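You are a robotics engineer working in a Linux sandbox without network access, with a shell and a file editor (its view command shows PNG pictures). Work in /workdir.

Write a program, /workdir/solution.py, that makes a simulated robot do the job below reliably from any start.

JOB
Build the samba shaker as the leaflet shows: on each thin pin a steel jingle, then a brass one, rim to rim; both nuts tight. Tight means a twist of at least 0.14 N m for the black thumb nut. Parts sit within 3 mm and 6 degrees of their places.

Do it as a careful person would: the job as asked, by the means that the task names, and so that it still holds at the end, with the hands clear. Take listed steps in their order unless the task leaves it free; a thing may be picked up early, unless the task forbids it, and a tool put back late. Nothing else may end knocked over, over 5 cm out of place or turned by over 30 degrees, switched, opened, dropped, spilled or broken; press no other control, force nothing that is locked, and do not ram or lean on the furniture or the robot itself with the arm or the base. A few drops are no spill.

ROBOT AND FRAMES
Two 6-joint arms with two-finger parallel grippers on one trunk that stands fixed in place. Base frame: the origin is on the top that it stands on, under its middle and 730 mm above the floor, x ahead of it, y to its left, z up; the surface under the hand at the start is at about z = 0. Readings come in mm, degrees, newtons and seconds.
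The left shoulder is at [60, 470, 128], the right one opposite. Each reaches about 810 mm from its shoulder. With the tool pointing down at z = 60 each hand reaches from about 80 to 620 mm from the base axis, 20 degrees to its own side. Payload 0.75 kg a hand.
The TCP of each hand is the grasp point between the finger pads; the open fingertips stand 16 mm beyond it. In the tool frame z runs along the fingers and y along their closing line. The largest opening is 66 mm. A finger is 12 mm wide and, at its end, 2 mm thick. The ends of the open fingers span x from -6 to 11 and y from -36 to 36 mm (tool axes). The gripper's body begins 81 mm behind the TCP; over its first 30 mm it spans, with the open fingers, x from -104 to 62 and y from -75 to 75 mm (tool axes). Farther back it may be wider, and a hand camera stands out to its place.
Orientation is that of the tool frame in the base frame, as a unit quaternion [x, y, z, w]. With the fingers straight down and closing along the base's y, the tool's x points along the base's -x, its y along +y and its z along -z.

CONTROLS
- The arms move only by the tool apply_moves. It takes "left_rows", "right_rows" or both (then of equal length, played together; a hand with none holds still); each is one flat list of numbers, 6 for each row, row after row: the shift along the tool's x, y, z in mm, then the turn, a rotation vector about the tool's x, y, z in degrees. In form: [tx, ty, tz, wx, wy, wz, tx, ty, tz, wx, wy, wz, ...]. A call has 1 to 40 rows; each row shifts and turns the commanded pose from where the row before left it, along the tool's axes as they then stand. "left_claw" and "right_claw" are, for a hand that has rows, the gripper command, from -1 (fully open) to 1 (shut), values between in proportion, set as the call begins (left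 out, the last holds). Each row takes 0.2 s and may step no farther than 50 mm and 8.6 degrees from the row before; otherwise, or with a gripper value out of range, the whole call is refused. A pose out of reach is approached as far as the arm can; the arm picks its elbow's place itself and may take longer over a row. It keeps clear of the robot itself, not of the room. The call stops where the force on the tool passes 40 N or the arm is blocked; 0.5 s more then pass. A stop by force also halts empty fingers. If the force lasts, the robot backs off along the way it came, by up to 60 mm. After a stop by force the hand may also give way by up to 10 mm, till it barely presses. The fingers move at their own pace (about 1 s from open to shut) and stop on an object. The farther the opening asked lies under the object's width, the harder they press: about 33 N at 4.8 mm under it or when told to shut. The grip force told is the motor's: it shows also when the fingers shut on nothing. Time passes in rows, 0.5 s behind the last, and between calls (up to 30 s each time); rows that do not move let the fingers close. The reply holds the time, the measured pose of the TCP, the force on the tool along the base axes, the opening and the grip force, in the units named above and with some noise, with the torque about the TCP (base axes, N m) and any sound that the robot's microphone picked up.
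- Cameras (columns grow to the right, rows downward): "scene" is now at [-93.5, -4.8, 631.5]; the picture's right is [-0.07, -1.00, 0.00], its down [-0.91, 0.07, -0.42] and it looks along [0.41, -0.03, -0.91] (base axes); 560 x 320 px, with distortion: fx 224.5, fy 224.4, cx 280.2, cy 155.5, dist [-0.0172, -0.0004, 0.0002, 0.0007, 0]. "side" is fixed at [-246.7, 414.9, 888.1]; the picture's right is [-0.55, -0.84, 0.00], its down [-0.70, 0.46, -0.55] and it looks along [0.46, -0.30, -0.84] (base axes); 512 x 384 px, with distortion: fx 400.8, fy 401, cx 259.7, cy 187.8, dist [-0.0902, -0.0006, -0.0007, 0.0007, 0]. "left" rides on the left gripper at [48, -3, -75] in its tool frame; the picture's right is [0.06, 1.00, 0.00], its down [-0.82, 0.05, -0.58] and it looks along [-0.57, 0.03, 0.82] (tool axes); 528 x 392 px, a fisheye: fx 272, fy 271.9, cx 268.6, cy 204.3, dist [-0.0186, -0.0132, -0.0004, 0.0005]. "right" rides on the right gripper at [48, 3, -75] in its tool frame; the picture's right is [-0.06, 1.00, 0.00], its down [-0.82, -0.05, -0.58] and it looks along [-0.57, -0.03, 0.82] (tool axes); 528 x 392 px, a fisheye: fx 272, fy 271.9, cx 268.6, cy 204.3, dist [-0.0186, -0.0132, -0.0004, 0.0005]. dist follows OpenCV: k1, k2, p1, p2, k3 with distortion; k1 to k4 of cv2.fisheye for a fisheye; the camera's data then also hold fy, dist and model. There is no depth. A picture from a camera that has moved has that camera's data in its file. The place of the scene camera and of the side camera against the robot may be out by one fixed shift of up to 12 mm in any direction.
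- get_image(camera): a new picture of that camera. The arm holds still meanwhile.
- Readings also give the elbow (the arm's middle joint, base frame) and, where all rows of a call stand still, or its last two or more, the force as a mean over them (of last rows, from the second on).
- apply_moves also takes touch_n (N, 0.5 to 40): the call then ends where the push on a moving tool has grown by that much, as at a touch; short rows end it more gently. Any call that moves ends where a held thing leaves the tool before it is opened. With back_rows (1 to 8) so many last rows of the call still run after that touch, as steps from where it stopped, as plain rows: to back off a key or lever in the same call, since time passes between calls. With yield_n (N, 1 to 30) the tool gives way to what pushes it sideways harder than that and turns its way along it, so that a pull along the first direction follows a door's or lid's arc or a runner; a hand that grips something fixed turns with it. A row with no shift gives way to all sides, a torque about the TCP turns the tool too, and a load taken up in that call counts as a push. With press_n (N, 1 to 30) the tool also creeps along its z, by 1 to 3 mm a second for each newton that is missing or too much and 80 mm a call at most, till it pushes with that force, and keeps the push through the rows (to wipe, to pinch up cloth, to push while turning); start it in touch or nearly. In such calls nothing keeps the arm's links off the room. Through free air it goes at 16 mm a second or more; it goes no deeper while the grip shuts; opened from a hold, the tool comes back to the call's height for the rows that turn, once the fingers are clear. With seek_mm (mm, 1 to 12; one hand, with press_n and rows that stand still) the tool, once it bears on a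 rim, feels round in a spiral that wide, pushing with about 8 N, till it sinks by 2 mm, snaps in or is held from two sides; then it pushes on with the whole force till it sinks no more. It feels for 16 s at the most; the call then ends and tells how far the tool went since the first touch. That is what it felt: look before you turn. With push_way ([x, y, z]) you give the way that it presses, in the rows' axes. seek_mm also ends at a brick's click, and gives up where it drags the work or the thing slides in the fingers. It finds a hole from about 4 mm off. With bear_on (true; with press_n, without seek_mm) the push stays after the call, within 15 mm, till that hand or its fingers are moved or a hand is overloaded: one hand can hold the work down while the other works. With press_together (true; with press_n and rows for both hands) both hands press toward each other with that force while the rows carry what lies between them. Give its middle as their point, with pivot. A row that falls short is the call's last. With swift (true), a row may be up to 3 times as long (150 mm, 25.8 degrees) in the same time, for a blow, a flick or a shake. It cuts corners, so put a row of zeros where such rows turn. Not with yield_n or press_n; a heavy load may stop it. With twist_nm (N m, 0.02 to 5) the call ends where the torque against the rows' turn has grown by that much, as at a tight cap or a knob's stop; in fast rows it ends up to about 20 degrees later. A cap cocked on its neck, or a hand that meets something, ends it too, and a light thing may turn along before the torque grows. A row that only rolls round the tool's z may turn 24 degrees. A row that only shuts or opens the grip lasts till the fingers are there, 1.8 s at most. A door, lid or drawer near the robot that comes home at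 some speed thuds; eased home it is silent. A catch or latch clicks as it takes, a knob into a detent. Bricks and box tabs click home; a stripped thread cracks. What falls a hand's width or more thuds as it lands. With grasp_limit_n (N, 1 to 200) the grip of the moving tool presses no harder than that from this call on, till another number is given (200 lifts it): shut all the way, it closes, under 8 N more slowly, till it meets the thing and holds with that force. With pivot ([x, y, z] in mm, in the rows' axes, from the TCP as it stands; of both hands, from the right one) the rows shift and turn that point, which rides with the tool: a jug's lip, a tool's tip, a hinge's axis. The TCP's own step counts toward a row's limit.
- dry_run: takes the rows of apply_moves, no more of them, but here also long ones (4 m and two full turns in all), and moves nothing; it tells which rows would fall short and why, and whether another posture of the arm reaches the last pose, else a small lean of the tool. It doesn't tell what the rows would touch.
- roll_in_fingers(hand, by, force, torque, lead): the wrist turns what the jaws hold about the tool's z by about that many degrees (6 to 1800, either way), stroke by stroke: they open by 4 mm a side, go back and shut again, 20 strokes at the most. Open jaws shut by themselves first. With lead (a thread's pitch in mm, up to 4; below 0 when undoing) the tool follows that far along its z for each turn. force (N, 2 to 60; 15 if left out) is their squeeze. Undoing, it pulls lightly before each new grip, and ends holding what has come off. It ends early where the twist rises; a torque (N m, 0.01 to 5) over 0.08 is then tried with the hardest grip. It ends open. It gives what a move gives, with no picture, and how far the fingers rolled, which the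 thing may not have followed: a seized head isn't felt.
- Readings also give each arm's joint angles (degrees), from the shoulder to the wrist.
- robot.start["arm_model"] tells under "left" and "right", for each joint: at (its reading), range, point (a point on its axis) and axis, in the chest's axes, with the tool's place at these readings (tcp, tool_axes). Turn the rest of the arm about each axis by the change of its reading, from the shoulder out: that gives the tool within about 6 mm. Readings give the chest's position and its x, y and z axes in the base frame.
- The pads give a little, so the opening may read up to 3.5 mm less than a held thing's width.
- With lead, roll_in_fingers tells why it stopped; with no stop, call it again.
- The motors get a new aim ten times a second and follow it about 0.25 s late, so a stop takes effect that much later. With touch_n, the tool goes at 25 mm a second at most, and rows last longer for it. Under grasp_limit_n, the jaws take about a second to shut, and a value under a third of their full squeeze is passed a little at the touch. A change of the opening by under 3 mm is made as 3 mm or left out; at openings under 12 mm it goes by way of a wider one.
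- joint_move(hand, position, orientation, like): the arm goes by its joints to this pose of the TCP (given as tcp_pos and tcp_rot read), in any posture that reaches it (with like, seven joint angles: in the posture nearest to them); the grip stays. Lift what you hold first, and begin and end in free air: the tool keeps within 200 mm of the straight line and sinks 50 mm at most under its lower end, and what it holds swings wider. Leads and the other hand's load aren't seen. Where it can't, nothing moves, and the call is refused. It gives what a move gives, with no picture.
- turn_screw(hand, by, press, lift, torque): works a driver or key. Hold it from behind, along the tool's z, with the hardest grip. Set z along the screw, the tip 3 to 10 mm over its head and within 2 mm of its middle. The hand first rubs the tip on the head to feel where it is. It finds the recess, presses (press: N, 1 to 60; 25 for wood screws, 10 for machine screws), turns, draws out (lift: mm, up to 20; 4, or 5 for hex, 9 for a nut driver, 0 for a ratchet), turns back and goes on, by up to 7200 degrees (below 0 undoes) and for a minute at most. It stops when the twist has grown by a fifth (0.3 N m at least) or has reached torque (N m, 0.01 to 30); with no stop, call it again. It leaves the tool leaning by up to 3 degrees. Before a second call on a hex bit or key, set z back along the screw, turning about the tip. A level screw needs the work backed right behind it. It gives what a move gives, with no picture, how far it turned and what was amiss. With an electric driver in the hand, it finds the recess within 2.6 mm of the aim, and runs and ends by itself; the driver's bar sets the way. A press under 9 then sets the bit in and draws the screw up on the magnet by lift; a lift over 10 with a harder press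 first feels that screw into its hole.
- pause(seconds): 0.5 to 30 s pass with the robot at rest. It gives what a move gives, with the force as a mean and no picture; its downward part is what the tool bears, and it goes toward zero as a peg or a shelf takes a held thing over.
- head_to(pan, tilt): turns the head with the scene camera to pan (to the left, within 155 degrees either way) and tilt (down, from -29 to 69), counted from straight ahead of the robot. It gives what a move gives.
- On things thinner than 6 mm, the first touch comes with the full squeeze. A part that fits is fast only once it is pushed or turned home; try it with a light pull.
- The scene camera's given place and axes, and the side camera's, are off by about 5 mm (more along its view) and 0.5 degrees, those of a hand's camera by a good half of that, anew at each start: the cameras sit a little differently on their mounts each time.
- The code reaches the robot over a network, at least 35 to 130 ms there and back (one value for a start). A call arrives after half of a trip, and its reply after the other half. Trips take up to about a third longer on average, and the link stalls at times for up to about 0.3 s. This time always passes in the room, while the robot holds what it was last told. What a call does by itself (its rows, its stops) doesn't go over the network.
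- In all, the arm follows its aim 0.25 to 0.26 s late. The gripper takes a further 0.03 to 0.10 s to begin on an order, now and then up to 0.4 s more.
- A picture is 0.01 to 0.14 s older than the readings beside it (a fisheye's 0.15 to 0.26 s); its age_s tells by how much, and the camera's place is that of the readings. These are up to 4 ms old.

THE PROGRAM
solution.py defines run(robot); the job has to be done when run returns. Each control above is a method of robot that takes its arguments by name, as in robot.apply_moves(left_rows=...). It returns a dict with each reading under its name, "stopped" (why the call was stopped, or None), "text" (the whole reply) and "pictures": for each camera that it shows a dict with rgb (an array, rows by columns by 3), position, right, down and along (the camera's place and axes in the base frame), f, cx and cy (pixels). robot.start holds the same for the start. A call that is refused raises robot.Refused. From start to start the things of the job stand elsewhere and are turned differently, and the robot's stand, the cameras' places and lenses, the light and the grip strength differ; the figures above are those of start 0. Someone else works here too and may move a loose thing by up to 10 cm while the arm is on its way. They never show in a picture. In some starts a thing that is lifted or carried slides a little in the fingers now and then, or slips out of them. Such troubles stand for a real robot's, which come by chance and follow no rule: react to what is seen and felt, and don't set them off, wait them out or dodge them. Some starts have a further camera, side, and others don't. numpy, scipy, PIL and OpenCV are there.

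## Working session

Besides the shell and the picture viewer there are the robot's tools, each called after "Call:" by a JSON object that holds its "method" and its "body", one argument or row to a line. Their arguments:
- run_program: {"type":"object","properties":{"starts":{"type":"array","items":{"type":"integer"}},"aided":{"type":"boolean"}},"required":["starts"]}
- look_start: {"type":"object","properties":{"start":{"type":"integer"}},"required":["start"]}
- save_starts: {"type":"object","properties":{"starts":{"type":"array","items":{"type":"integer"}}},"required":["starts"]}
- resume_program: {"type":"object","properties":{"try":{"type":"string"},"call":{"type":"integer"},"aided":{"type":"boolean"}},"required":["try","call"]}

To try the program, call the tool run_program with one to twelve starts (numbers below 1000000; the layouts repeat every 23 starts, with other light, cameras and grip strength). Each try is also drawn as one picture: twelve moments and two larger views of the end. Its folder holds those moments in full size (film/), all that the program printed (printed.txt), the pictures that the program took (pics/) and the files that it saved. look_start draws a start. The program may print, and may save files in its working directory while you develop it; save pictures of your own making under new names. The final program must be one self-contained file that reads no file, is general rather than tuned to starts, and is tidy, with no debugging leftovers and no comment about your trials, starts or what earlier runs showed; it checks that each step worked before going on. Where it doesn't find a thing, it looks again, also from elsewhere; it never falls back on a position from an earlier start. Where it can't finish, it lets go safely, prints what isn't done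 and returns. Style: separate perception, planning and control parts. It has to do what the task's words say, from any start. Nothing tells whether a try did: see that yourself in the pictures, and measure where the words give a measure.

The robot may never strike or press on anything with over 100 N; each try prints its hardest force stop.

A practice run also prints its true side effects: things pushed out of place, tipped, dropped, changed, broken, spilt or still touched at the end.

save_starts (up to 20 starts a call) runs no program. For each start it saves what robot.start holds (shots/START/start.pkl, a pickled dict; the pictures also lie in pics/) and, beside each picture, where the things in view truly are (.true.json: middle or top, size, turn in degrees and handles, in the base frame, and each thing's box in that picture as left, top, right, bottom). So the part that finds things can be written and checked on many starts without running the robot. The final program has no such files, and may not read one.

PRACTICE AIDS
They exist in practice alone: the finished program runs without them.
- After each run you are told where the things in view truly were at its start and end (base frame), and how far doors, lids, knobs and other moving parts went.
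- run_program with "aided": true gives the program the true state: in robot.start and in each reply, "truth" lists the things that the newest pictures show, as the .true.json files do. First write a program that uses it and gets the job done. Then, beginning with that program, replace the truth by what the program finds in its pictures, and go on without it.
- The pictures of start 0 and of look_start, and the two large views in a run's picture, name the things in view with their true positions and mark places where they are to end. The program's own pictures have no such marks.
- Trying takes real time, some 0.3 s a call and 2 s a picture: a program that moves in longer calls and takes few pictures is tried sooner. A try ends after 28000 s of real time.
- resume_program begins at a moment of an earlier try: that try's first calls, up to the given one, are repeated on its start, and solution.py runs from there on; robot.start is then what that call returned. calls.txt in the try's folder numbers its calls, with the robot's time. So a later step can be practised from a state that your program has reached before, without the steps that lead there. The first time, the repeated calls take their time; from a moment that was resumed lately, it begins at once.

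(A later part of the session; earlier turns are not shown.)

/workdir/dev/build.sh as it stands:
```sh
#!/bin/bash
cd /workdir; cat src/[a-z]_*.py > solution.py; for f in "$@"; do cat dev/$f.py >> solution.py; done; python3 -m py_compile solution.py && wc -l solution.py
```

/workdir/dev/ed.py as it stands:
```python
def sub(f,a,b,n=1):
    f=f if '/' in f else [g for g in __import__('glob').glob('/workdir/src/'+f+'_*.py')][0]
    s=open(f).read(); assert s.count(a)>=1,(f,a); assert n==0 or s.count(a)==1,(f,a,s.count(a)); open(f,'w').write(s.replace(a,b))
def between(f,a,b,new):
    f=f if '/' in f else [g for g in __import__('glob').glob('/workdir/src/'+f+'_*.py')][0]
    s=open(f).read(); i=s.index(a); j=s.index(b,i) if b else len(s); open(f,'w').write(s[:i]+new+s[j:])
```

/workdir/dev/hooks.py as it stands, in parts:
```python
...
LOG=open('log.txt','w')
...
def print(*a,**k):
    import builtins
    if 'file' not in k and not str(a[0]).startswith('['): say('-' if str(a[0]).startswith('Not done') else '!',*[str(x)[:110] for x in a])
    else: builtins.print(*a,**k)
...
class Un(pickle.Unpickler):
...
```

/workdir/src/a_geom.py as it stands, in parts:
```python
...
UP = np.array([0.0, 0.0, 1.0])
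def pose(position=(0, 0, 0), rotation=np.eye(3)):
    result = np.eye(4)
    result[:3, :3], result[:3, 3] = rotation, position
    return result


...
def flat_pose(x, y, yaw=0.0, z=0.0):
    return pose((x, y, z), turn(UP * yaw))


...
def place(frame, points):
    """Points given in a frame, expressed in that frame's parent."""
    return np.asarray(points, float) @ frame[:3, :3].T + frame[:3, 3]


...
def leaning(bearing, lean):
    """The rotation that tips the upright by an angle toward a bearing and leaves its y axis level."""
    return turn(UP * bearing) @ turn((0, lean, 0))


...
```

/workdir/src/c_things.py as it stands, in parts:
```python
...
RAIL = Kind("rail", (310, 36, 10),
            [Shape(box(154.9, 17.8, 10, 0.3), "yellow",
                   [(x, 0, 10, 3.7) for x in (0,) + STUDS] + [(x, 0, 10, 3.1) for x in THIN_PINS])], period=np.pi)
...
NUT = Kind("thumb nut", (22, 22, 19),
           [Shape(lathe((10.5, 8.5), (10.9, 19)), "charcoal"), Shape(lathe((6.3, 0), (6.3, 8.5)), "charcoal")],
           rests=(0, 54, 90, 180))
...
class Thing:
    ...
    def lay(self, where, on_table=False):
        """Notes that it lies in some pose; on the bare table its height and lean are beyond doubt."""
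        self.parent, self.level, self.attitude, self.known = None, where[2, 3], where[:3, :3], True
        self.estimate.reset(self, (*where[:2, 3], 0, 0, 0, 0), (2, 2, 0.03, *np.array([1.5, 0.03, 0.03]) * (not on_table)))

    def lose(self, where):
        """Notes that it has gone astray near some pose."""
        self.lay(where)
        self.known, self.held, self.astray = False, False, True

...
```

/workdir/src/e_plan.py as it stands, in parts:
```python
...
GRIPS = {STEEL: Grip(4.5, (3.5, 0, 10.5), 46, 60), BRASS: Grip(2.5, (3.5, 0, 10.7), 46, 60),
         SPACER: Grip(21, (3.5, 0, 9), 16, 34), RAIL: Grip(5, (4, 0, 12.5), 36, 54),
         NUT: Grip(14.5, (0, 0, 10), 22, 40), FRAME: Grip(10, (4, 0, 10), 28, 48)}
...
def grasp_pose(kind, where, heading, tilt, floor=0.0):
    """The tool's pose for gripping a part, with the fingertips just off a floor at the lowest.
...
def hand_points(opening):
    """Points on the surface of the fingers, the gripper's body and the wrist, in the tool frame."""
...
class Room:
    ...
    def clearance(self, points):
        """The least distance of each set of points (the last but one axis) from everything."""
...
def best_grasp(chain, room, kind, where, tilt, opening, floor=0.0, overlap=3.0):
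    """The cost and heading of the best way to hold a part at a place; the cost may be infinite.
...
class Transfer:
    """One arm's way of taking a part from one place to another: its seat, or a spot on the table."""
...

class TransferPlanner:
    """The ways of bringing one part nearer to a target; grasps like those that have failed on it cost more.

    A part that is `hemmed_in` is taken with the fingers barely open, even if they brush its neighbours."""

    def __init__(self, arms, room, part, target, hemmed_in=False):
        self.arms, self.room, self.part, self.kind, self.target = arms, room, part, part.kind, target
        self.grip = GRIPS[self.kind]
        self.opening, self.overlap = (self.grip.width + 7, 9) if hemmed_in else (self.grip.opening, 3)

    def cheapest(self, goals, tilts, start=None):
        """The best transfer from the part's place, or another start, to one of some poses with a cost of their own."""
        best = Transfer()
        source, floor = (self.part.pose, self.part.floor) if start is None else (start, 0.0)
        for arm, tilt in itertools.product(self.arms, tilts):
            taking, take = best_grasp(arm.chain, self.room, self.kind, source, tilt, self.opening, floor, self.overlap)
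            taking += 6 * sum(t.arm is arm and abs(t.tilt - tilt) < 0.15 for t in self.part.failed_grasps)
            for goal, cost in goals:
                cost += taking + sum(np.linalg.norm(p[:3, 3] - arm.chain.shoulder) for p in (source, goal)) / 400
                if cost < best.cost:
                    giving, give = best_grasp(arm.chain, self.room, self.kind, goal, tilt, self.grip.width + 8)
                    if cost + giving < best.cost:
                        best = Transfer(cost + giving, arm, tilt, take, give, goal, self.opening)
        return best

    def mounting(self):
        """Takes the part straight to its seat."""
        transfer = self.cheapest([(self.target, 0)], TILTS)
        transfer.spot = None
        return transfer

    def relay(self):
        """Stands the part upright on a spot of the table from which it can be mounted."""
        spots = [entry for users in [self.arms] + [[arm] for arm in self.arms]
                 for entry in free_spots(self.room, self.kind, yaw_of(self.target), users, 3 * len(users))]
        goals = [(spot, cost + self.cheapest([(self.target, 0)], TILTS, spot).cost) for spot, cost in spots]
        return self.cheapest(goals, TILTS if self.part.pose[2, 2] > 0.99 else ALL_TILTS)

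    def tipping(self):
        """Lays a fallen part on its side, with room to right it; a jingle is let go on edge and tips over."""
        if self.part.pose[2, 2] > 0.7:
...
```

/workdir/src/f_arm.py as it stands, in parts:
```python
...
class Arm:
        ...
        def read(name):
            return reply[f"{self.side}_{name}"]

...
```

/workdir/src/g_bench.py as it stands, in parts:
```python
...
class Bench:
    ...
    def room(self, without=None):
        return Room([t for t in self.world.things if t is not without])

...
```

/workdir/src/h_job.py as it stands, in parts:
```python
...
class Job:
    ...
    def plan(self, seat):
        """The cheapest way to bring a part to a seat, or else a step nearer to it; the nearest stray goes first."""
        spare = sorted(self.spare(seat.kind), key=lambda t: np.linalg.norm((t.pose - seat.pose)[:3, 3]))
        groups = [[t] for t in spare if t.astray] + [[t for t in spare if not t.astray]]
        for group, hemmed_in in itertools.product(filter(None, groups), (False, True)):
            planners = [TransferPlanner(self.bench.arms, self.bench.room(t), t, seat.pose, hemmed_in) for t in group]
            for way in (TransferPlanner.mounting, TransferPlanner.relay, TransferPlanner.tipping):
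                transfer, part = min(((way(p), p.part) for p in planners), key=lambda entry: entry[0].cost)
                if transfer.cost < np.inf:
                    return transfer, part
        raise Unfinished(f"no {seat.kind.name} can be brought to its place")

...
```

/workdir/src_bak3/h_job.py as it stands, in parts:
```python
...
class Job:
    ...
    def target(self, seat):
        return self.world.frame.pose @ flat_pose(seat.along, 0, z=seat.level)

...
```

```bash
cd /workdir; cat dev/P.py; cat > dev/ck.py <<'EOF'
import os; os.makedirs('/tmp/ck',exist_ok=True)
exec(open('dev/P.py').read()); os.chdir('/tmp/ck'); exec(open('/workdir/dev/hooks.py').read()); os.chdir('/workdir')
class R: n=0; t=0
REC=R(); LOG=sys.stdout
def load(f): return Un(open(f,'rb')).load()[0]
EOF
cat > dev/t8.py <<'EOF'
exec(open('dev/ck.py').read())
def go(f,where=None,kind=None):
    job=load(f); seat=[s for s in job.seats if not s.done][0]
    if where is not None:
        p=[t for t in job.world.parts if t.kind is kind and t.parent is not job.world.frame][0]; p.lose(where); p.lay(where,True); p.failed_grasps=[]
    t0=time.time()
    try:
        tr,p=job.plan(seat); g=grasp_pose(p.kind,p.pose,tr.take_heading,tr.tilt,p.floor)
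        print('opening',tr.opening,'gap',job.bench.room(p).clearance(place(g,hand_points(tr.opening))),'tool',g[:3,3],g[:3,2]*10,'%.0fs'%(time.time()-t0))
    except Unfinished as e: print(e,'%.0fs'%(time.time()-t0))
go('runs/024_start3/ck1106.pkl',flat_pose(209,-5,np.radians(81)),RAIL)
go('runs/024_start9/ck600.pkl')
A=leaning(np.radians(65),np.pi/2)
for A in (A,leaning(np.radians(245),np.pi/2),leaning(np.radians(155),np.pi/2),np.eye(3),leaning(0,np.pi)):
    mid=np.array([121.7,-353.2,11 if abs(A[2,2])<.5 else 9.5]); go('runs/024_start10/ck2021.pkl',pose(mid-A@UP*9.5,A),NUT)
EOF
OMP_NUM_THREADS=1 python3 dev/t8.py 2>&1 | cut -c1-220
```

```text
import sys,pickle,glob,json
for f in sorted(glob.glob('/workdir/src/[a-z]_*.py')): exec(compile(open(f).read(),f,'exec'))
np.set_printoptions(precision=2,suppress=True,linewidth=200)
[0] PLAN t=0 rail at +0 mm along the frame cost 22.9 left tilt 7 from [209.  -5.   0.] head 180 180 to [255.7 -14.1  42. ] 
[0] ! opening 54 gap -2.222873534919387 tool [208.6  -7.4  18.4] [-0.2 -1.2 -9.9] 0s
[0] ! opening 54 gap -2.222873534919387 tool [208.6  -7.4  18.4] [-0.2 -1.2 -9.9] 0s
[0] PLAN t=0 brass jingle at +95 mm along the frame cost 18.3 right tilt 0 from [ 414.5 -373.7    9.4] head 210 315 to [263.1  -2.7  19. ] 
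[0] ! opening 60 gap 0.11349483624658241 tool [ 417.9 -373.    26.3] [  0.  -0. -10.] 1s
[0] ! opening 60 gap 0.11349483624658241 tool [ 417.9 -373.    26.3] [  0.  -0. -10.] 1s
[0] PLAN t=0 thumb nut at +135 mm along the frame cost 16.6 right tilt 50 from [ 117.7 -361.8   11. ] head 0 0 to [208.1 238.3  57.4] via [120.   0.   0.] lean 0
[0] ! opening 40 gap 14.518997908954134 tool [ 126.5 -342.8   18.7] [-2.7 -5.8 -7.7] 8s
[0] ! opening 40 gap 14.518997908954134 tool [ 126.5 -342.8   18.7] [-2.7 -5.8 -7.7] 8s
[0] PLAN t=0 thumb nut at +135 mm along the frame cost 19.3 right tilt -110 from [ 125.7 -344.6   11. ] head 180 180 to [208.1 238.3  57.4] via [  70. -150.   11.] lean 90
[0] ! opening 40 gap 4.830153020174123 tool [ 121.  -354.6   20.4] [-1.4 -3.1 -9.4] 11s
[0] ! opening 40 gap 4.830153020174123 tool [ 121.  -354.6   20.4] [-1.4 -3.1 -9.4] 11s
[0] PLAN t=0 thumb nut at +135 mm along the frame cost 43.9 right tilt -40 from [ 130.3 -357.2   11. ] head 195 330 to [208.1 238.3  57.4] via [  95. -150.    0.] lean 0
[0] ! opening 40 gap -2.929600105691197 tool [ 110.9 -346.3   23.1] [ 6.2 -4.7 -6.2] 10s
[0] ! opening 40 gap -2.929600105691197 tool [ 110.9 -346.3   23.1] [ 6.2 -4.7 -6.2] 10s
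[0] PLAN t=0 thumb nut at +135 mm along the frame cost 30.3 right tilt 25 from [ 121.7 -353.2    0. ] head 300 345 to [208.1 238.3  57.4] via [120. -25.   0.] lean 0
[0] ! opening 40 gap -2.7140188048294362 tool [ 119.6 -349.5   23.6] [ 2.1 -3.7 -9.1] 8s
[0] ! opening 40 gap -2.7140188048294362 tool [ 119.6 -349.5   23.6] [ 2.1 -3.7 -9.1] 8s
[0] PLAN t=0 thumb nut at +135 mm along the frame cost 26.3 right tilt 140 from [ 121.7 -353.2   19. ] head 300 0 to [208.1 238.3  57.4] via [  70. -150.   11.] lean 90
[0] ! opening 40 gap 8.885974389903595 tool [ 124.9 -347.6   14.3] [-3.2 -5.6 -7.7] 12s
[0] ! opening 40 gap 8.885974389903595 tool [ 124.9 -347.6   14.3] [-3.2 -5.6 -7.7] 12s
```

```bash
cd /workdir; cat > /tmp/e.py <<'EOF'
exec(open('dev/ed.py').read())
between('h','        for group, hemmed_in in','            for way in','''        for group in filter(None, groups):
            planners = [TransferPlanner(self.bench.arms, self.bench.room(t), t, seat.pose, hemmed_in)
                        for t in group for hemmed_in in (False, True)]
''')
sub('e','''        self.opening, self.overlap = (self.grip.width + 7, 9) if hemmed_in else (self.grip.opening, 3)
''','''        self.opening, self.overlap, self.risk = (self.grip.width + 7, 9, 6) if hemmed_in else (self.grip.opening, 3, 0)
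''')
sub('e','''            taking += 6 * sum(''','''            taking += self.risk + 6 * sum(''')
EOF
python3 /tmp/e.py; OMP_NUM_THREADS=1 python3 dev/t8.py 2>&1 | cut -c1-220 | uniq; cat dev/plans.py
```

```text
[0] PLAN t=0 rail at +0 mm along the frame cost 21.6 right tilt 7 from [209.  -5.   0.] head 0 0 to [255.7 -14.1  42. ] 
[0] ! opening 43 gap -0.11350193560576827 tool [209.4  -2.6  18.4] [ 0.2  1.2 -9.9] 1s
[0] PLAN t=0 brass jingle at +95 mm along the frame cost 18.3 right tilt 0 from [ 414.5 -373.7    9.4] head 210 315 to [263.1  -2.7  19. ] 
[0] ! opening 60 gap 0.11349483624658241 tool [ 417.9 -373.    26.3] [  0.  -0. -10.] 1s
[0] PLAN t=0 thumb nut at +135 mm along the frame cost 16.6 right tilt 50 from [ 117.7 -361.8   11. ] head 0 0 to [208.1 238.3  57.4] via [120.   0.   0.] lean 0
[0] ! opening 40 gap 14.518997908954134 tool [ 126.5 -342.8   18.7] [-2.7 -5.8 -7.7] 17s
[0] PLAN t=0 thumb nut at +135 mm along the frame cost 19.3 right tilt -110 from [ 125.7 -344.6   11. ] head 180 180 to [208.1 238.3  57.4] via [  70. -150.   11.] lean 90
[0] ! opening 40 gap 4.830153020174123 tool [ 121.  -354.6   20.4] [-1.4 -3.1 -9.4] 22s
[0] PLAN t=0 thumb nut at +135 mm along the frame cost 43.9 right tilt -40 from [ 130.3 -357.2   11. ] head 195 330 to [208.1 238.3  57.4] via [  95. -150.    0.] lean 0
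[0] ! opening 40 gap -2.929600105691197 tool [ 110.9 -346.3   23.1] [ 6.2 -4.7 -6.2] 18s
[0] PLAN t=0 thumb nut at +135 mm along the frame cost 30.3 right tilt 25 from [ 121.7 -353.2    0. ] head 300 345 to [208.1 238.3  57.4] via [120. -25.   0.] lean 0
[0] ! opening 40 gap -2.7140188048294362 tool [ 119.6 -349.5   23.6] [ 2.1 -3.7 -9.1] 18s
[0] PLAN t=0 thumb nut at +135 mm along the frame cost 26.3 right tilt 140 from [ 121.7 -353.2   19. ] head 300 0 to [208.1 238.3  57.4] via [  70. -150.   11.] lean 90
[0] ! opening 40 gap 8.885974389903595 tool [ 124.9 -347.6   14.3] [-3.2 -5.6 -7.7] 25s
exec(open('dev/P.py').read())
import time
KN={'green shaker frame':FRAME,'steel jingle':STEEL,'brass jingle':BRASS,'red spacer':SPACER,'yellow top rail':RAIL,'black thumb nut':NUT,'jingle peg board':BOARD}
class A: pass
def setup(s):
    st=pickle.load(open(f'shots/{s}/start.pkl','rb')); E=Estimate(); arms=[]
    for side in('left','right'):
        a=A(); a.side=side; a.chain=Chain(E,st,side); arms.append(a)
    T=[]
    for f in sorted(glob.glob(f'shots/{s}/pics/*.true.json')):
        t=json.load(open(f)); t=t['things'] if isinstance(t,dict) else t
        for x in t:
            if x['name'] in KN and not any(u.kind is KN[x['name']] and np.linalg.norm(u.pose[:2,3]-x['centre'][:2])<3 for u in T):
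                k=KN[x['name']]; u=Thing(E,k); u.put(*x['centre'][:2],np.radians(x['yaw']),PEG_LEVELS.get(k,0)); T.append(u)
    return arms,T
if __name__=='__main__':
  for s in map(int,sys.argv[1:]):
    arms,T=setup(s); fr=[t for t in T if t.kind is FRAME][0]; out=[]; t0=time.time()
    steps=((STEEL,THIN_PINS,12),(BRASS,THIN_PINS,19),(SPACER,(0.0,)+STUDS,12),(RAIL,(0.0,),42),(NUT,STUDS,57.4))
    for k,xs,lv in steps:
        for x in xs:
            seat=Seat(fr,k,x,lv); ps=[t for t in T if t.kind is k and t.parent is None]
            if not ps: out.append('?'); continue
            for pl in (TransferPlanner.mounting,TransferPlanner.relay):
                tr,p=min(((pl(TransferPlanner(arms,Room([u for u in T if u is not t]),t,seat.pose)),t) for t in ps),key=lambda e:e[0].cost)
                if tr.cost<np.inf: break
            out.append('%s%s%.0f/%.0f'%('' if pl is TransferPlanner.mounting else 'v',tr.arm and tr.arm.side[0].upper(),np.degrees(tr.tilt),tr.cost)); seat.take(p)
            if k is NUT:
                r=plan_roles(arms,Room(T),seat.pose,fr.pose@flat_pose(-np.sign(x)*195,0)); out.append('[%s]'%(r and r[0].side[0]+'%.0f'%np.degrees(r[2])))
    print(s,' '.join(out),'%.0fs'%(time.time()-t0),flush=True)
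```

```bash
cd /workdir; cat > /tmp/e.py <<'EOF'
exec(open('dev/ed.py').read())
between('h','            planners = [TransferPlanner(','            for way in','''            planners = [TransferPlanner(self.bench.arms, self.bench.room(t), t, seat.pose) for t in group]
''')
between('e','class TransferPlanner:','    def mounting','''class TransferPlanner:
    """The ways of bringing one part nearer to a target."""

    def __init__(self, arms, room, part, target):
        self.arms, self.room, self.part, self.kind, self.target = arms, room, part, part.kind, target
        self.grip = GRIPS[self.kind]

    def taking(self, arm, source, floor, tilt):
        """The cost, heading and opening of the best grasp; those like the ones that have failed cost more.

        A part that is hemmed in is taken with the fingers barely open, even if they brush its neighbours."""
        best = (np.inf, 0.0, 0.0)
        for opening, overlap, risk in ((self.grip.opening, 3, 0), (self.grip.width + 7, 9, 6)):
            if risk < best[0]:
                cost, heading = best_grasp(arm.chain, self.room, self.kind, source, tilt, opening, floor, overlap)
                best = min(best, (cost + risk, heading, opening))
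        return best[0] + 6 * sum(t.arm is arm and abs(t.tilt - tilt) < 0.15 for t in self.part.failed_grasps), *best[1:]

    def cheapest(self, goals, tilts, start=None):
        """The best transfer from the part's place, or another start, to one of some poses with a cost of their own."""
        best, goals = Transfer(), [goal for goal in goals if goal[1] < np.inf]
        source, floor = (self.part.pose, self.part.floor) if start is None else (start, 0.0)
        for arm, tilt in itertools.product(self.arms, tilts):
            taking, take, opening = self.taking(arm, source, floor, tilt)
            for goal, cost in goals:
                cost += taking + sum(np.linalg.norm(p[:3, 3] - arm.chain.shoulder) for p in (source, goal)) / 400
                if cost < best.cost:
                    giving, give = best_grasp(arm.chain, self.room, self.kind, goal, tilt, self.grip.width + 8)
                    if cost + giving < best.cost:
                        best = Transfer(cost + giving, arm, tilt, take, give, goal, opening)
        return best

''')
sub('e','''        best, goals = Transfer(), [goal for goal in goals if goal[1] < np.inf]
''','''        best = Transfer()
''')
EOF
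python3 /tmp/e.py; OMP_NUM_THREADS=1 python3 dev/t8.py 2>&1 | cut -c1-220 | uniq; OMP_NUM_THREADS=1 python3 dev/plans.py 0 2 8 9 13 14 15 16 17 18 19 20 21 22
```

```text
[0] PLAN t=0 rail at +0 mm along the frame cost 21.6 right tilt 7 from [209.  -5.   0.] head 0 0 to [255.7 -14.1  42. ] 
[0] ! opening 43 gap -0.11350193560576827 tool [209.4  -2.6  18.4] [ 0.2  1.2 -9.9] 1s
[0] PLAN t=0 brass jingle at +95 mm along the frame cost 18.3 right tilt 0 from [ 414.5 -373.7    9.4] head 210 315 to [263.1  -2.7  19. ] 
[0] ! opening 60 gap 0.11349483624658241 tool [ 417.9 -373.    26.3] [  0.  -0. -10.] 1s
[0] PLAN t=0 thumb nut at +135 mm along the frame cost 16.6 right tilt 50 from [ 117.7 -361.8   11. ] head 0 0 to [208.1 238.3  57.4] via [120.   0.   0.] lean 0
[0] ! opening 40 gap 14.518997908954134 tool [ 126.5 -342.8   18.7] [-2.7 -5.8 -7.7] 9s
[0] PLAN t=0 thumb nut at +135 mm along the frame cost 19.3 right tilt -110 from [ 125.7 -344.6   11. ] head 180 180 to [208.1 238.3  57.4] via [  70. -150.   11.] lean 90
[0] ! opening 40 gap 4.830153020174123 tool [ 121.  -354.6   20.4] [-1.4 -3.1 -9.4] 12s
[0] PLAN t=0 thumb nut at +135 mm along the frame cost 40.7 right tilt -40 from [ 130.3 -357.2   11. ] head 195 330 to [208.1 238.3  57.4] via [  95. -150.    0.] lean 0
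[0] ! opening 29 gap -0.019584430315831014 tool [ 110.9 -346.3   23.1] [ 6.2 -4.7 -6.2] 11s
[0] PLAN t=0 thumb nut at +135 mm along the frame cost 30.3 right tilt 25 from [ 121.7 -353.2    0. ] head 300 345 to [208.1 238.3  57.4] via [120. -25.   0.] lean 0
[0] ! opening 40 gap -2.7140188048294362 tool [ 119.6 -349.5   23.6] [ 2.1 -3.7 -9.1] 8s
[0] PLAN t=0 thumb nut at +135 mm along the frame cost 26.3 right tilt 140 from [ 121.7 -353.2   19. ] head 300 0 to [208.1 238.3  57.4] via [  70. -150.   11.] lean 90
[0] ! opening 40 gap 8.885974389903595 tool [ 124.9 -347.6   14.3] [-3.2 -5.6 -7.7] 12s
0 L0/2 L0/2 L0/2 L0/2 R13/7 R0/6 R0/6 R0/6 L0/2 L0/2 R0/2 L0/3 R25/8 [l0] R25/14 [r0] 12s
2 L0/2 L0/3 L7/4 L25/8 R0/6 R0/6 R0/6 R0/6 R0/2 R7/3 vL25/15 R0/4 L0/2 [l0] R0/1 [r0] 20s
8 L0/3 L7/3 R25/9 vL0/6 R0/6 R0/6 R0/6 R0/6 R0/2 L0/2 vL19/8 R0/2 R0/2 [l0] R0/2 [r0] 21s
9 L0/3 L7/3 L25/7 vL0/5 R0/6 R0/6 R0/6 R0/6 R0/2 L0/2 R0/2 R0/4 R0/2 [l0] R0/2 [r0] 16s
13 L0/3 L0/3 L7/3 L19/6 R7/7 R0/6 R0/6 R0/6 R0/2 L0/3 R7/3 R0/4 L0/3 [l0] R0/2 [r0] 10s
14 L0/2 L0/2 L0/3 L0/3 R19/8 R7/6 R0/6 R0/6 R0/2 L0/2 R7/3 L0/3 L0/3 [l0] R0/2 [r0] 9s
15 L0/3 L13/5 R25/9 vL0/8 R0/6 R0/6 R0/6 R0/6 R0/2 L0/2 R13/5 R0/4 R0/2 [l0] R0/3 [r0] 19s
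16 L0/3 L0/2 L0/2 L0/2 R0/6 R0/6 R7/7 R25/10 R0/2 L0/3 L0/2 R0/3 R0/2 [r0] L7/9 [l0] 8s
17 L0/2 L0/2 L0/2 L0/3 R13/7 R0/6 R0/6 R0/6 R0/2 L0/2 R19/21 R0/4 L0/4 [l0] R7/3 [r0] 12s
18 vL0/5 L13/4 L0/3 L0/3 R0/6 R0/6 R0/6 R0/6 L7/2 R0/2 L0/3 L7/4 R0/2 [r0] L0/3 [l0] 39s
19 L0/2 L0/3 L7/3 L25/7 R0/6 R0/6 R0/6 R0/6 R0/2 L0/2 vL0/5 R0/3 L0/3 [l0] R0/3 [r0] 21s
20 L0/2 L0/2 L0/3 L13/4 R13/7 R0/6 R0/6 R0/6 R0/2 L0/2 R0/2 R0/4 L0/3 [l0] R0/2 [r0] 11s
21 L0/3 L0/3 L19/5 vL0/6 R7/7 R0/6 R0/6 R0/6 R0/2 L0/3 vL0/5 R19/6 L0/3 [l0] R0/2 [r0] 25s
22 L0/3 L13/4 vL0/6 vL0/6 R0/6 R0/6 R0/6 R0/6 R0/2 R7/3 R25/7 R0/4 R7/3 [l0] R0/2 [r0] 37s
```

```bash
cd /workdir; dev/build.sh hooks
```

```text
2316 solution.py
```

Call:
{"method": "run_program", "body": {
  "starts": [13,14,15,16,17,18,19,20,21,22],
  "aided": true
}}

```text
start 13: the program ran to its end; ended at 994 s after 668 calls; force stops 0; side effects: none; picture: runs/025_start13/film.png
truly, at the start (base frame, mm): green shaker frame middle [264.0, -26.0, 32.0], turned -92.0 degrees; steel jingle middle [365.0, 278.0, 28.0], turned -95.0 degrees; steel jingle middle [442.0, 271.0, 28.0], turned -95.0 degrees; steel jingle middle [359.0, 200.0, 28.0], turned -95.0 degrees; steel jingle middle [436.0, 194.0, 28.0], turned -95.0 degrees; brass jingle middle [305.0, -334.0, 23.0], turned -87.0 degrees; brass jingle middle [383.0, -330.0, 23.0], turned -87.0 degrees; brass jingle middle [308.0, -412.0, 23.0], turned -87.0 degrees; brass jingle middle [386.0, -408.0, 23.0], turned -87.0 degrees; red spacer middle [82.0, 84.0, 15.0], turned 108.0 degrees; red spacer middle [150.0, 33.0, 15.0], turned 99.0 degrees; red spacer middle [223.0, -314.0, 15.0], turned -142.0 degrees; yellow top rail middle [358.0,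 -125.0, 5.0], turned -83.0 degrees; black thumb nut middle [163.0, -61.0, 10.0], turned -18.0 degrees; black thumb nut middle [434.0, -113.0, 10.0], turned 149.0 degrees; jingle peg board middle [400.0, 236.0, 16.0], turned -95.0 degrees
truly, at the end (base frame, mm): green shaker frame middle [264.0, -27.0, 32.0], turned -93.0 degrees; steel jingle middle [258.0, -122.0, 16.0], turned -137.0 degrees; steel jingle middle [269.0, 67.0, 16.0], turned -154.0 degrees; steel jingle middle [261.0, -67.0, 16.0], turned -153.0 degrees; steel jingle middle [266.0, 13.0, 16.0], turned -151.0 degrees; brass jingle middle [261.0, -68.0, 23.0], turned -39.0 degrees; brass jingle middle [269.0, 68.0, 23.0], turned -33.0 degrees; brass jingle middle [259.0, -122.0, 23.0], turned -59.0 degrees; brass jingle middle [266.0, 13.0, 23.0], turned -32.0 degrees; red spacer middle [271.0, 107.0, 27.0], turned 141.0 degrees; red spacer middle [256.0, -162.0, 27.0], turned 79.0 degrees; red spacer middle [264.0, -28.0, 27.0], turned -116.0 degrees; yellow top rail middle [263.0, -27.0, 46.0], turned -93.0 degrees; black thumb nut middle [256.0, -162.0, 61.0], turned -76.0 degrees; black thumb nut middle [271.0, 108.0, 61.0], turned 170.0 degrees; jingle peg board middle [342.0, -373.0, 16.0], turned -87.0 degrees
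[668] END robot t 994 real 1861 cpu 58

start 14: the program ran to its end; ended at 1212 s after 817 calls; force stops 0; side effects: none; picture: runs/025_start14/film.png
truly, at the start (base frame, mm): green shaker frame middle [203.0, 36.0, 32.0], turned -94.0 degrees; steel jingle middle [289.0, 356.0, 28.0], turned -87.0 degrees; steel jingle middle [367.0, 360.0, 28.0], turned -87.0 degrees; steel jingle middle [293.0, 278.0, 28.0], turned -87.0 degrees; steel jingle middle [371.0, 282.0, 28.0], turned -87.0 degrees; brass jingle middle [198.0, -244.0, 23.0], turned -90.0 degrees; brass jingle middle [276.0, -245.0, 23.0], turned -90.0 degrees; brass jingle middle [197.0, -322.0, 23.0], turned -90.0 degrees; brass jingle middle [275.0, -323.0, 23.0], turned -90.0 degrees; red spacer middle [132.0, 183.0, 15.0], turned 171.0 degrees; red spacer middle [128.0, 99.0, 15.0], turned -165.0 degrees; red spacer middle [136.0, -313.0, 15.0], turned 71.0 degrees; yellow top rail middle [295.0, 46.0, 5.0], turned -99.0 degrees; black thumb nut middle [275.0, -398.0, 10.0], turned 22.0 degrees; black thumb nut middle [140.0, -54.0, 10.0], turned 78.0 degrees; jingle peg board middle [330.0, 319.0, 16.0], turned -87.0 degrees
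truly, at the end (base frame, mm): green shaker frame middle [199.0, 38.0, 32.0], turned -95.0 degrees; steel jingle middle [191.0, -58.0, 16.0], turned -169.0 degrees; steel jingle middle [203.0, 78.0, 16.0], turned -166.0 degrees; steel jingle middle [197.0, -3.0, 16.0], turned -141.0 degrees; steel jingle middle [207.0, 131.0, 16.0], turned -156.0 degrees; brass jingle middle [196.0, -3.0, 23.0], turned -81.0 degrees; brass jingle middle [208.0, 133.0, 23.0], turned -50.0 degrees; brass jingle middle [191.0, -57.0, 23.0], turned -65.0 degrees; brass jingle middle [204.0, 77.0, 23.0], turned -49.0 degrees; red spacer middle [211.0, 172.0, 27.0], turned -176.0 degrees; red spacer middle [187.0, -97.0, 27.0], turned -179.0 degrees; red spacer middle [199.0, 37.0, 27.0], turned 86.0 degrees; yellow top rail middle [199.0, 37.0, 46.0], turned -95.0 degrees; black thumb nut middle [188.0, -97.0, 61.0], turned 71.0 degrees; black thumb nut middle [211.0, 172.0, 61.0], turned 23.0 degrees; jingle peg board middle [327.0, 321.0, 16.0], turned -87.0 degrees
[185] ! Trying again: stopped in row 3 (left hand): the held thing left the tool; the commanded pose is now the measur
[817] END robot t 1212 real 2061 cpu 66

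start 15: the program ran to its end; ended at 1215 s after 831 calls; force stops 0; side effects: none; picture: runs/025_start15/film.png
truly, at the start (base frame, mm): green shaker frame middle [252.0, -141.0, 32.0], turned -90.0 degrees; steel jingle middle [336.0, 175.0, 28.0], turned -71.0 degrees; steel jingle middle [410.0, 201.0, 28.0], turned -71.0 degrees; steel jingle middle [362.0, 101.0, 28.0], turned -71.0 degrees; steel jingle middle [436.0, 127.0, 28.0], turned -71.0 degrees; brass jingle middle [361.0, -413.0, 23.0], turned -105.0 degrees; brass jingle middle [436.0, -433.0, 23.0], turned -105.0 degrees; brass jingle middle [340.0, -488.0, 23.0], turned -105.0 degrees; brass jingle middle [416.0, -509.0, 23.0], turned -105.0 degrees; red spacer middle [76.0, 57.0, 15.0], turned -23.0 degrees; red spacer middle [230.0, 186.0, 15.0], turned -127.0 degrees; red spacer middle [71.0, -141.0, 15.0], turned 167.0 degrees; yellow top rail middle [412.0, -124.0, 5.0], turned -90.0 degrees; black thumb nut middle [204.0, -230.0, 10.0], turned 103.0 degrees; black thumb nut middle [167.0, -168.0, 10.0], turned 34.0 degrees; jingle peg board middle [386.0, 151.0, 16.0], turned -71.0 degrees
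truly, at the end (base frame, mm): green shaker frame middle [247.0, -142.0, 32.0], turned -90.0 degrees; steel jingle middle [247.0, -182.0, 16.0], turned -99.0 degrees; steel jingle middle [247.0, -101.0, 16.0], turned -130.0 degrees; steel jingle middle [248.0, -238.0, 16.0], turned -46.0 degrees; steel jingle middle [248.0, -46.0, 16.0], turned -120.0 degrees; brass jingle middle [247.0, -181.0, 23.0], turned -66.0 degrees; brass jingle middle [247.0, -46.0, 23.0], turned -61.0 degrees; brass jingle middle [246.0, -237.0, 23.0], turned -61.0 degrees; brass jingle middle [248.0, -102.0, 23.0], turned -61.0 degrees; red spacer middle [247.0, -277.0, 27.0], turned -24.0 degrees; red spacer middle [247.0, -7.0, 27.0], turned -133.0 degrees; red spacer middle [248.0, -142.0, 27.0], turned 151.0 degrees; yellow top rail middle [248.0, -141.0, 46.0], turned -90.0 degrees; black thumb nut middle [247.0, -7.0, 61.0], turned 155.0 degrees; black thumb nut middle [247.0, -277.0, 61.0], turned -9.0 degrees; jingle peg board middle [385.0, -461.0, 16.0], turned -105.0 degrees
[426] ! Trying again: the spacer is not where it was
[831] END robot t 1215 real 2095 cpu 89

start 16: the program ran to its end; ended at 1124 s after 766 calls; force stops 0; side effects: none; picture: runs/025_start16/film.png
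truly, at the start (base frame, mm): green shaker frame middle [129.0, 59.0, 32.0], turned 89.0 degrees; steel jingle middle [376.0, 262.0, 28.0], turned -89.0 degrees; steel jingle middle [454.0, 263.0, 28.0], turned -89.0 degrees; steel jingle middle [377.0, 184.0, 28.0], turned -89.0 degrees; steel jingle middle [455.0, 185.0, 28.0], turned -89.0 degrees; brass jingle middle [334.0, -285.0, 23.0], turned -73.0 degrees; brass jingle middle [409.0, -262.0, 23.0], turned -73.0 degrees; brass jingle middle [357.0, -359.0, 23.0], turned -73.0 degrees; brass jingle middle [432.0, -337.0, 23.0], turned -73.0 degrees; red spacer middle [514.0, 201.0, 15.0], turned -135.0 degrees; red spacer middle [384.0, 338.0, 15.0], turned -116.0 degrees; red spacer middle [193.0, -343.0, 15.0], turned 147.0 degrees; yellow top rail middle [345.0, -49.0, 5.0], turned -110.0 degrees; black thumb nut middle [321.0, -453.0, 10.0], turned 145.0 degrees; black thumb nut middle [53.0, -92.0, 10.0], turned -111.0 degrees; jingle peg board middle [415.0, 224.0, 16.0], turned -89.0 degrees
truly, at the end (base frame, mm): green shaker frame middle [130.0, 58.0, 32.0], turned 88.0 degrees; steel jingle middle [127.0, -37.0, 16.0], turned -152.0 degrees; steel jingle middle [131.0, 99.0, 16.0], turned -153.0 degrees; steel jingle middle [128.0, 18.0, 16.0], turned -138.0 degrees; steel jingle middle [135.0, 154.0, 16.0], turned -148.0 degrees; brass jingle middle [128.0, 18.0, 23.0], turned -16.0 degrees; brass jingle middle [131.0, 99.0, 23.0], turned -18.0 degrees; brass jingle middle [126.0, -36.0, 23.0], turned -2.0 degrees; brass jingle middle [133.0, 153.0, 23.0], turned -25.0 degrees; red spacer middle [136.0, 193.0, 27.0], turned 176.0 degrees; red spacer middle [124.0, -76.0, 27.0], turned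 178.0 degrees; yellow top rail middle [131.0, 57.0, 46.0], turned -93.0 degrees; black thumb nut middle [124.0, -76.0, 61.0], turned -63.0 degrees; black thumb nut middle [136.0, 193.0, 61.0], turned -41.0 degrees; jingle peg board middle [380.0, -313.0, 16.0], turned -72.0 degrees
[766] END robot t 1124 real 2149 cpu 55

start 17: the program ran to its end; ended at 1180 s after 832 calls; force stops 0; side effects: none; picture: runs/025_start17/film.png
truly, at the start (base frame, mm): green shaker frame middle [166.0, 25.0, 32.0], turned -90.0 degrees; steel jingle middle [329.0, 316.0, 28.0], turned -101.0 degrees; steel jingle middle [406.0, 301.0, 28.0], turned -101.0 degrees; steel jingle middle [314.0, 239.0, 28.0], turned -101.0 degrees; steel jingle middle [391.0, 224.0, 28.0], turned -101.0 degrees; brass jingle middle [188.0, -279.0, 23.0], turned -106.0 degrees; brass jingle middle [263.0, -300.0, 23.0], turned -106.0 degrees; brass jingle middle [167.0, -354.0, 23.0], turned -106.0 degrees; brass jingle middle [242.0, -375.0, 23.0], turned -106.0 degrees; red spacer middle [56.0, 130.0, 15.0], turned -4.0 degrees; red spacer middle [70.0, 35.0, 15.0], turned 71.0 degrees; red spacer middle [-51.0, -172.0, 15.0], turned 136.0 degrees; yellow top rail middle [231.0, 9.0, 5.0], turned -93.0 degrees; black thumb nut middle [112.0, -54.0, 10.0], turned 156.0 degrees; black thumb nut middle [-6.0, -115.0, 10.0], turned -31.0 degrees; jingle peg board middle [360.0, 270.0, 16.0], turned -101.0 degrees
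truly, at the end (base frame, mm): green shaker frame middle [176.0, 24.0, 32.0], turned -91.0 degrees; steel jingle middle [175.0, -71.0, 16.0], turned -166.0 degrees; steel jingle middle [177.0, 65.0, 16.0], turned -166.0 degrees; steel jingle middle [176.0, -16.0, 16.0], turned -152.0 degrees; steel jingle middle [179.0, 120.0, 16.0], turned -151.0 degrees; brass jingle middle [176.0, 64.0, 23.0], turned -75.0 degrees; brass jingle middle [178.0, 120.0, 23.0], turned -60.0 degrees; brass jingle middle [174.0, -71.0, 23.0], turned -61.0 degrees; brass jingle middle [176.0, -15.0, 23.0], turned -46.0 degrees; red spacer middle [173.0, -110.0, 27.0], turned 8.0 degrees; red spacer middle [178.0, 160.0, 27.0], turned 100.0 degrees; red spacer middle [176.0, 24.0, 27.0], turned 99.0 degrees; yellow top rail middle [176.0, 25.0, 46.0], turned -91.0 degrees; black thumb nut middle [173.0, -111.0, 61.0], turned -173.0 degrees; black thumb nut middle [178.0, 159.0, 61.0], turned 18.0 degrees; tube rattle middle [535.0, 600.0, 70.0], turned -90.0 degrees
[780] ! Trying again: stopped in row 2 (left hand): the held thing left the tool; the commanded pose is now the measur
[832] END robot t 1180 real 2232 cpu 68

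start 18: the program ran to its end; ended at 1482 s after 948 calls; force stops 0; side effects: none; picture: runs/025_start18/film.png
truly, at the start (base frame, mm): green shaker frame middle [184.0, -76.0, 32.0], turned 99.0 degrees; steel jingle middle [388.0, 339.0, 28.0], turned -80.0 degrees; steel jingle middle [465.0, 352.0, 28.0], turned -80.0 degrees; steel jingle middle [401.0, 262.0, 28.0], turned -80.0 degrees; steel jingle middle [478.0, 275.0, 28.0], turned -80.0 degrees; brass jingle middle [316.0, -193.0, 23.0], turned -94.0 degrees; brass jingle middle [394.0, -198.0, 23.0], turned -94.0 degrees; brass jingle middle [311.0, -270.0, 23.0], turned -94.0 degrees; brass jingle middle [389.0, -275.0, 23.0], turned -94.0 degrees; red spacer middle [329.0, 2.0, 15.0], turned 118.0 degrees; red spacer middle [251.0, 403.0, 15.0], turned -136.0 degrees; red spacer middle [333.0, -88.0, 15.0], turned -157.0 degrees; yellow top rail middle [409.0, 31.0, 5.0], turned 82.0 degrees; black thumb nut middle [387.0, -359.0, 10.0], turned -16.0 degrees; black thumb nut middle [269.0, -23.0, 10.0], turned 90.0 degrees; jingle peg board middle [433.0, 307.0, 16.0], turned -80.0 degrees
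truly, at the end (base frame, mm): green shaker frame middle [181.0, -73.0, 32.0], turned 98.0 degrees; steel jingle middle [196.0, -167.0, 16.0], turned -101.0 degrees; steel jingle middle [176.0, -33.0, 16.0], turned -142.0 degrees; steel jingle middle [186.0, -112.0, 16.0], turned -127.0 degrees; steel jingle middle [169.0, 21.0, 16.0], turned -142.0 degrees; brass jingle middle [176.0, -33.0, 23.0], turned -67.0 degrees; brass jingle middle [168.0, 21.0, 23.0], turned -67.0 degrees; brass jingle middle [195.0, -167.0, 23.0], turned -64.0 degrees; brass jingle middle [187.0, -113.0, 23.0], turned -51.0 degrees; red spacer middle [162.0, 62.0, 27.0], turned 95.0 degrees; red spacer middle [181.0, -72.0, 27.0], turned 160.0 degrees; red spacer middle [200.0, -206.0, 27.0], turned -146.0 degrees; yellow top rail middle [182.0, -73.0, 46.0], turned 98.0 degrees; black thumb nut middle [200.0, -206.0, 61.0], turned 9.0 degrees; black thumb nut middle [162.0, 61.0, 61.0], turned 52.0 degrees; jingle peg board middle [431.0, 309.0, 16.0], turned -81.0 degrees
[719] ! Trying again: the thumb nut at +135 mm along the frame doesn't go on
[948] END robot t 1482 real 2496 cpu 110

start 19: the program ran to its end; ended at 998 s after 679 calls; force stops 0; side effects: none; picture: runs/025_start19/film.png
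truly, at the start (base frame, mm): green shaker frame middle [214.0, -50.0, 32.0], turned -89.0 degrees; steel jingle middle [290.0, 269.0, 28.0], turned -85.0 degrees; steel jingle middle [367.0, 276.0, 28.0], turned -85.0 degrees; steel jingle middle [297.0, 191.0, 28.0], turned -85.0 degrees; steel jingle middle [375.0, 198.0, 28.0], turned -85.0 degrees; brass jingle middle [290.0, -299.0, 23.0], turned -89.0 degrees; brass jingle middle [368.0, -298.0, 23.0], turned -89.0 degrees; brass jingle middle [292.0, -377.0, 23.0], turned -89.0 degrees; brass jingle middle [369.0, -376.0, 23.0], turned -89.0 degrees; red spacer middle [478.0, 218.0, 15.0], turned 86.0 degrees; red spacer middle [146.0, 38.0, 15.0], turned 140.0 degrees; red spacer middle [-69.0, -327.0, 15.0], turned -61.0 degrees; yellow top rail middle [312.0, -15.0, 5.0], turned -94.0 degrees; black thumb nut middle [137.0, -57.0, 10.0], turned 111.0 degrees; black thumb nut middle [163.0, -147.0, 10.0], turned 179.0 degrees; jingle peg board middle [332.0, 233.0, 16.0], turned -85.0 degrees
truly, at the end (base frame, mm): green shaker frame middle [207.0, -49.0, 32.0], turned -89.0 degrees; steel jingle middle [210.0, -143.0, 16.0], turned -134.0 degrees; steel jingle middle [206.0, -10.0, 16.0], turned -149.0 degrees; steel jingle middle [209.0, -89.0, 16.0], turned -119.0 degrees; steel jingle middle [206.0, 46.0, 16.0], turned -133.0 degrees; brass jingle middle [207.0, -8.0, 23.0], turned -29.0 degrees; brass jingle middle [204.0, 47.0, 23.0], turned -47.0 degrees; brass jingle middle [210.0, -143.0, 23.0], turned -73.0 degrees; brass jingle middle [208.0, -89.0, 23.0], turned -13.0 degrees; red spacer middle [204.0, 85.0, 27.0], turned 36.0 degrees; red spacer middle [211.0, -183.0, 27.0], turned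 144.0 degrees; red spacer middle [208.0, -49.0, 27.0], turned -125.0 degrees; yellow top rail middle [208.0, -49.0, 46.0], turned -89.0 degrees; black thumb nut middle [211.0, -184.0, 61.0], turned 87.0 degrees; black thumb nut middle [204.0, 86.0, 61.0], turned -127.0 degrees; jingle peg board middle [327.0, -339.0, 16.0], turned -89.0 degrees
[679] END robot t 998 real 1836 cpu 60

start 20: the program ran to its end; ended at 1453 s after 959 calls; force stops 0; side effects: none; picture: runs/025_start20/film.png
truly, at the start (base frame, mm): green shaker frame middle [215.0, 0.0, 32.0], turned -90.0 degrees; steel jingle middle [298.0, 289.0, 28.0], turned -91.0 degrees; steel jingle middle [376.0, 288.0, 28.0], turned -91.0 degrees; steel jingle middle [297.0, 211.0, 28.0], turned -91.0 degrees; steel jingle middle [375.0, 210.0, 28.0], turned -91.0 degrees; brass jingle middle [303.0, -284.0, 23.0], turned -69.0 degrees; brass jingle middle [376.0, -256.0, 23.0], turned -69.0 degrees; brass jingle middle [331.0, -357.0, 23.0], turned -69.0 degrees; brass jingle middle [404.0, -329.0, 23.0], turned -69.0 degrees; red spacer middle [143.0, 202.0, 15.0], turned 84.0 degrees; red spacer middle [124.0, -80.0, 15.0], turned 52.0 degrees; red spacer middle [11.0, -231.0, 15.0], turned -61.0 degrees; yellow top rail middle [353.0, -28.0, 5.0], turned -85.0 degrees; black thumb nut middle [142.0, -279.0, 10.0], turned -70.0 degrees; black thumb nut middle [109.0, -16.0, 10.0], turned -64.0 degrees; shaker leaflet middle [552.0, 31.0, 133.0], turned -92.0 degrees
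truly, at the end (base frame, mm): green shaker frame middle [212.0, 0.0, 32.0], turned -90.0 degrees; steel jingle middle [212.0, -95.0, 16.0], turned -150.0 degrees; steel jingle middle [211.0, 41.0, 16.0], turned -150.0 degrees; steel jingle middle [211.0, -39.0, 16.0], turned -135.0 degrees; steel jingle middle [210.0, 95.0, 16.0], turned -135.0 degrees; brass jingle middle [212.0, -39.0, 23.0], turned -15.0 degrees; brass jingle middle [212.0, 41.0, 23.0], turned -15.0 degrees; brass jingle middle [213.0, -95.0, 23.0], turned 0.0 degrees; brass jingle middle [212.0, 96.0, 23.0], turned 10.0 degrees; red spacer middle [212.0, 136.0, 27.0], turned 84.0 degrees; red spacer middle [213.0, -135.0, 27.0], turned 53.0 degrees; red spacer middle [213.0, 1.0, 27.0], turned -88.0 degrees; yellow top rail middle [213.0, 1.0, 46.0], turned -90.0 degrees; black thumb nut middle [213.0, -135.0, 61.0], turned -90.0 degrees; black thumb nut middle [211.0, 135.0, 61.0], turned -117.0 degrees; tube rattle middle [585.0, 600.0, 70.0], turned -90.0 degrees
[164] ! Trying again: the steel jingle sits askew in the fingers
[487] ! Trying again: stopped in row 4 (right hand): the held thing left the tool; the commanded pose is now the measu
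[959] END robot t 1453 real 2510 cpu 82

start 21: the program ran to its end; ended at 1297 s after 837 calls; force stops 0; side effects: none; picture: runs/025_start21/film.png
truly, at the start (base frame, mm): green shaker frame middle [299.0, -59.0, 32.0], turned -91.0 degrees; steel jingle middle [386.0, 254.0, 28.0], turned -90.0 degrees; steel jingle middle [464.0, 254.0, 28.0], turned -90.0 degrees; steel jingle middle [386.0, 176.0, 28.0], turned -90.0 degrees; steel jingle middle [464.0, 176.0, 28.0], turned -90.0 degrees; brass jingle middle [383.0, -322.0, 23.0], turned -81.0 degrees; brass jingle middle [460.0, -309.0, 23.0], turned -81.0 degrees; brass jingle middle [395.0, -399.0, 23.0], turned -81.0 degrees; brass jingle middle [472.0, -386.0, 23.0], turned -81.0 degrees; red spacer middle [547.0, 311.0, 15.0], turned 38.0 degrees; red spacer middle [233.0, 105.0, 15.0], turned -169.0 degrees; red spacer middle [154.0, -339.0, 15.0], turned 69.0 degrees; yellow top rail middle [459.0, -41.0, 5.0], turned -75.0 degrees; black thumb nut middle [196.0, -15.0, 10.0], turned -165.0 degrees; black thumb nut middle [14.0, -287.0, 10.0], turned 137.0 degrees; jingle peg board middle [425.0, 215.0, 16.0], turned -90.0 degrees
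truly, at the end (base frame, mm): green shaker frame middle [298.0, -54.0, 32.0], turned -93.0 degrees; steel jingle middle [293.0, -149.0, 16.0], turned -127.0 degrees; steel jingle middle [300.0, -14.0, 16.0], turned -153.0 degrees; steel jingle middle [297.0, -95.0, 16.0], turned -137.0 degrees; steel jingle middle [304.0, 40.0, 16.0], turned -154.0 degrees; brass jingle middle [293.0, -148.0, 23.0], turned -66.0 degrees; brass jingle middle [305.0, 42.0, 23.0], turned 26.0 degrees; brass jingle middle [297.0, -93.0, 23.0], turned -46.0 degrees; brass jingle middle [302.0, -13.0, 23.0], turned -47.0 degrees; red spacer middle [307.0, 82.0, 27.0], turned -16.0 degrees; red spacer middle [290.0, -189.0, 27.0], turned -175.0 degrees; red spacer middle [298.0, -54.0, 27.0], turned 83.0 degrees; yellow top rail middle [299.0, -53.0, 46.0], turned -93.0 degrees; black thumb nut middle [306.0, 81.0, 61.0], turned -168.0 degrees; black thumb nut middle [290.0, -188.0, 61.0], turned 50.0 degrees; jingle peg board middle [424.0, -356.0, 16.0], turned -81.0 degrees
[463] ! Trying again: the spacer is not where it was
[533] ! Trying again: the frame is not where it was
[837] END robot t 1297 real 2228 cpu 96

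start 22: the program ran to its end; ended at 1361 s after 963 calls; force stops 0; side effects: none; picture: runs/025_start22/film.png
truly, at the start (base frame, mm): green shaker frame middle [315.0, -100.0, 32.0], turned -90.0 degrees; steel jingle middle [393.0, 241.0, 28.0], turned -98.0 degrees; steel jingle middle [470.0, 230.0, 28.0], turned -98.0 degrees; steel jingle middle [382.0, 164.0, 28.0], turned -98.0 degrees; steel jingle middle [459.0, 153.0, 28.0], turned -98.0 degrees; brass jingle middle [411.0, -337.0, 23.0], turned -101.0 degrees; brass jingle middle [487.0, -352.0, 23.0], turned -101.0 degrees; brass jingle middle [396.0, -413.0, 23.0], turned -101.0 degrees; brass jingle middle [472.0, -428.0, 23.0], turned -101.0 degrees; red spacer middle [217.0, -223.0, 15.0], turned -42.0 degrees; red spacer middle [397.0, 61.0, 15.0], turned -35.0 degrees; red spacer middle [195.0, -278.0, 15.0], turned -165.0 degrees; yellow top rail middle [451.0, -124.0, 5.0], turned -80.0 degrees; black thumb nut middle [195.0, -149.0, 10.0], turned -62.0 degrees; black thumb nut middle [349.0, -518.0, 10.0], turned 144.0 degrees; jingle peg board middle [426.0, 197.0, 16.0], turned -98.0 degrees
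truly, at the end (base frame, mm): green shaker frame middle [309.0, -101.0, 32.0], turned -90.0 degrees; steel jingle middle [310.0, -196.0, 16.0], turned -118.0 degrees; steel jingle middle [309.0, -7.0, 16.0], turned -165.0 degrees; steel jingle middle [309.0, -141.0, 16.0], turned -110.0 degrees; steel jingle middle [309.0, -61.0, 16.0], turned -151.0 degrees; brass jingle middle [308.0, -141.0, 23.0], turned -75.0 degrees; brass jingle middle [309.0, -5.0, 23.0], turned -85.0 degrees; brass jingle middle [309.0, -196.0, 23.0], turned -60.0 degrees; brass jingle middle [308.0, -62.0, 23.0], turned -62.0 degrees; red spacer middle [308.0, -236.0, 27.0], turned -30.0 degrees; red spacer middle [308.0, 34.0, 27.0], turned -64.0 degrees; red spacer middle [309.0, -101.0, 27.0], turned -150.0 degrees; yellow top rail middle [310.0, -102.0, 46.0], turned -90.0 degrees; black thumb nut middle [309.0, 34.0, 61.0], turned -103.0 degrees; black thumb nut middle [309.0, -236.0, 61.0], turned -179.0 degrees; jingle peg board middle [437.0, -383.0, 16.0], turned -101.0 degrees
[792] ! Trying again: the thumb nut at +135 mm along the frame doesn't go on
[963] END robot t 1361 real 2264 cpu 125
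```

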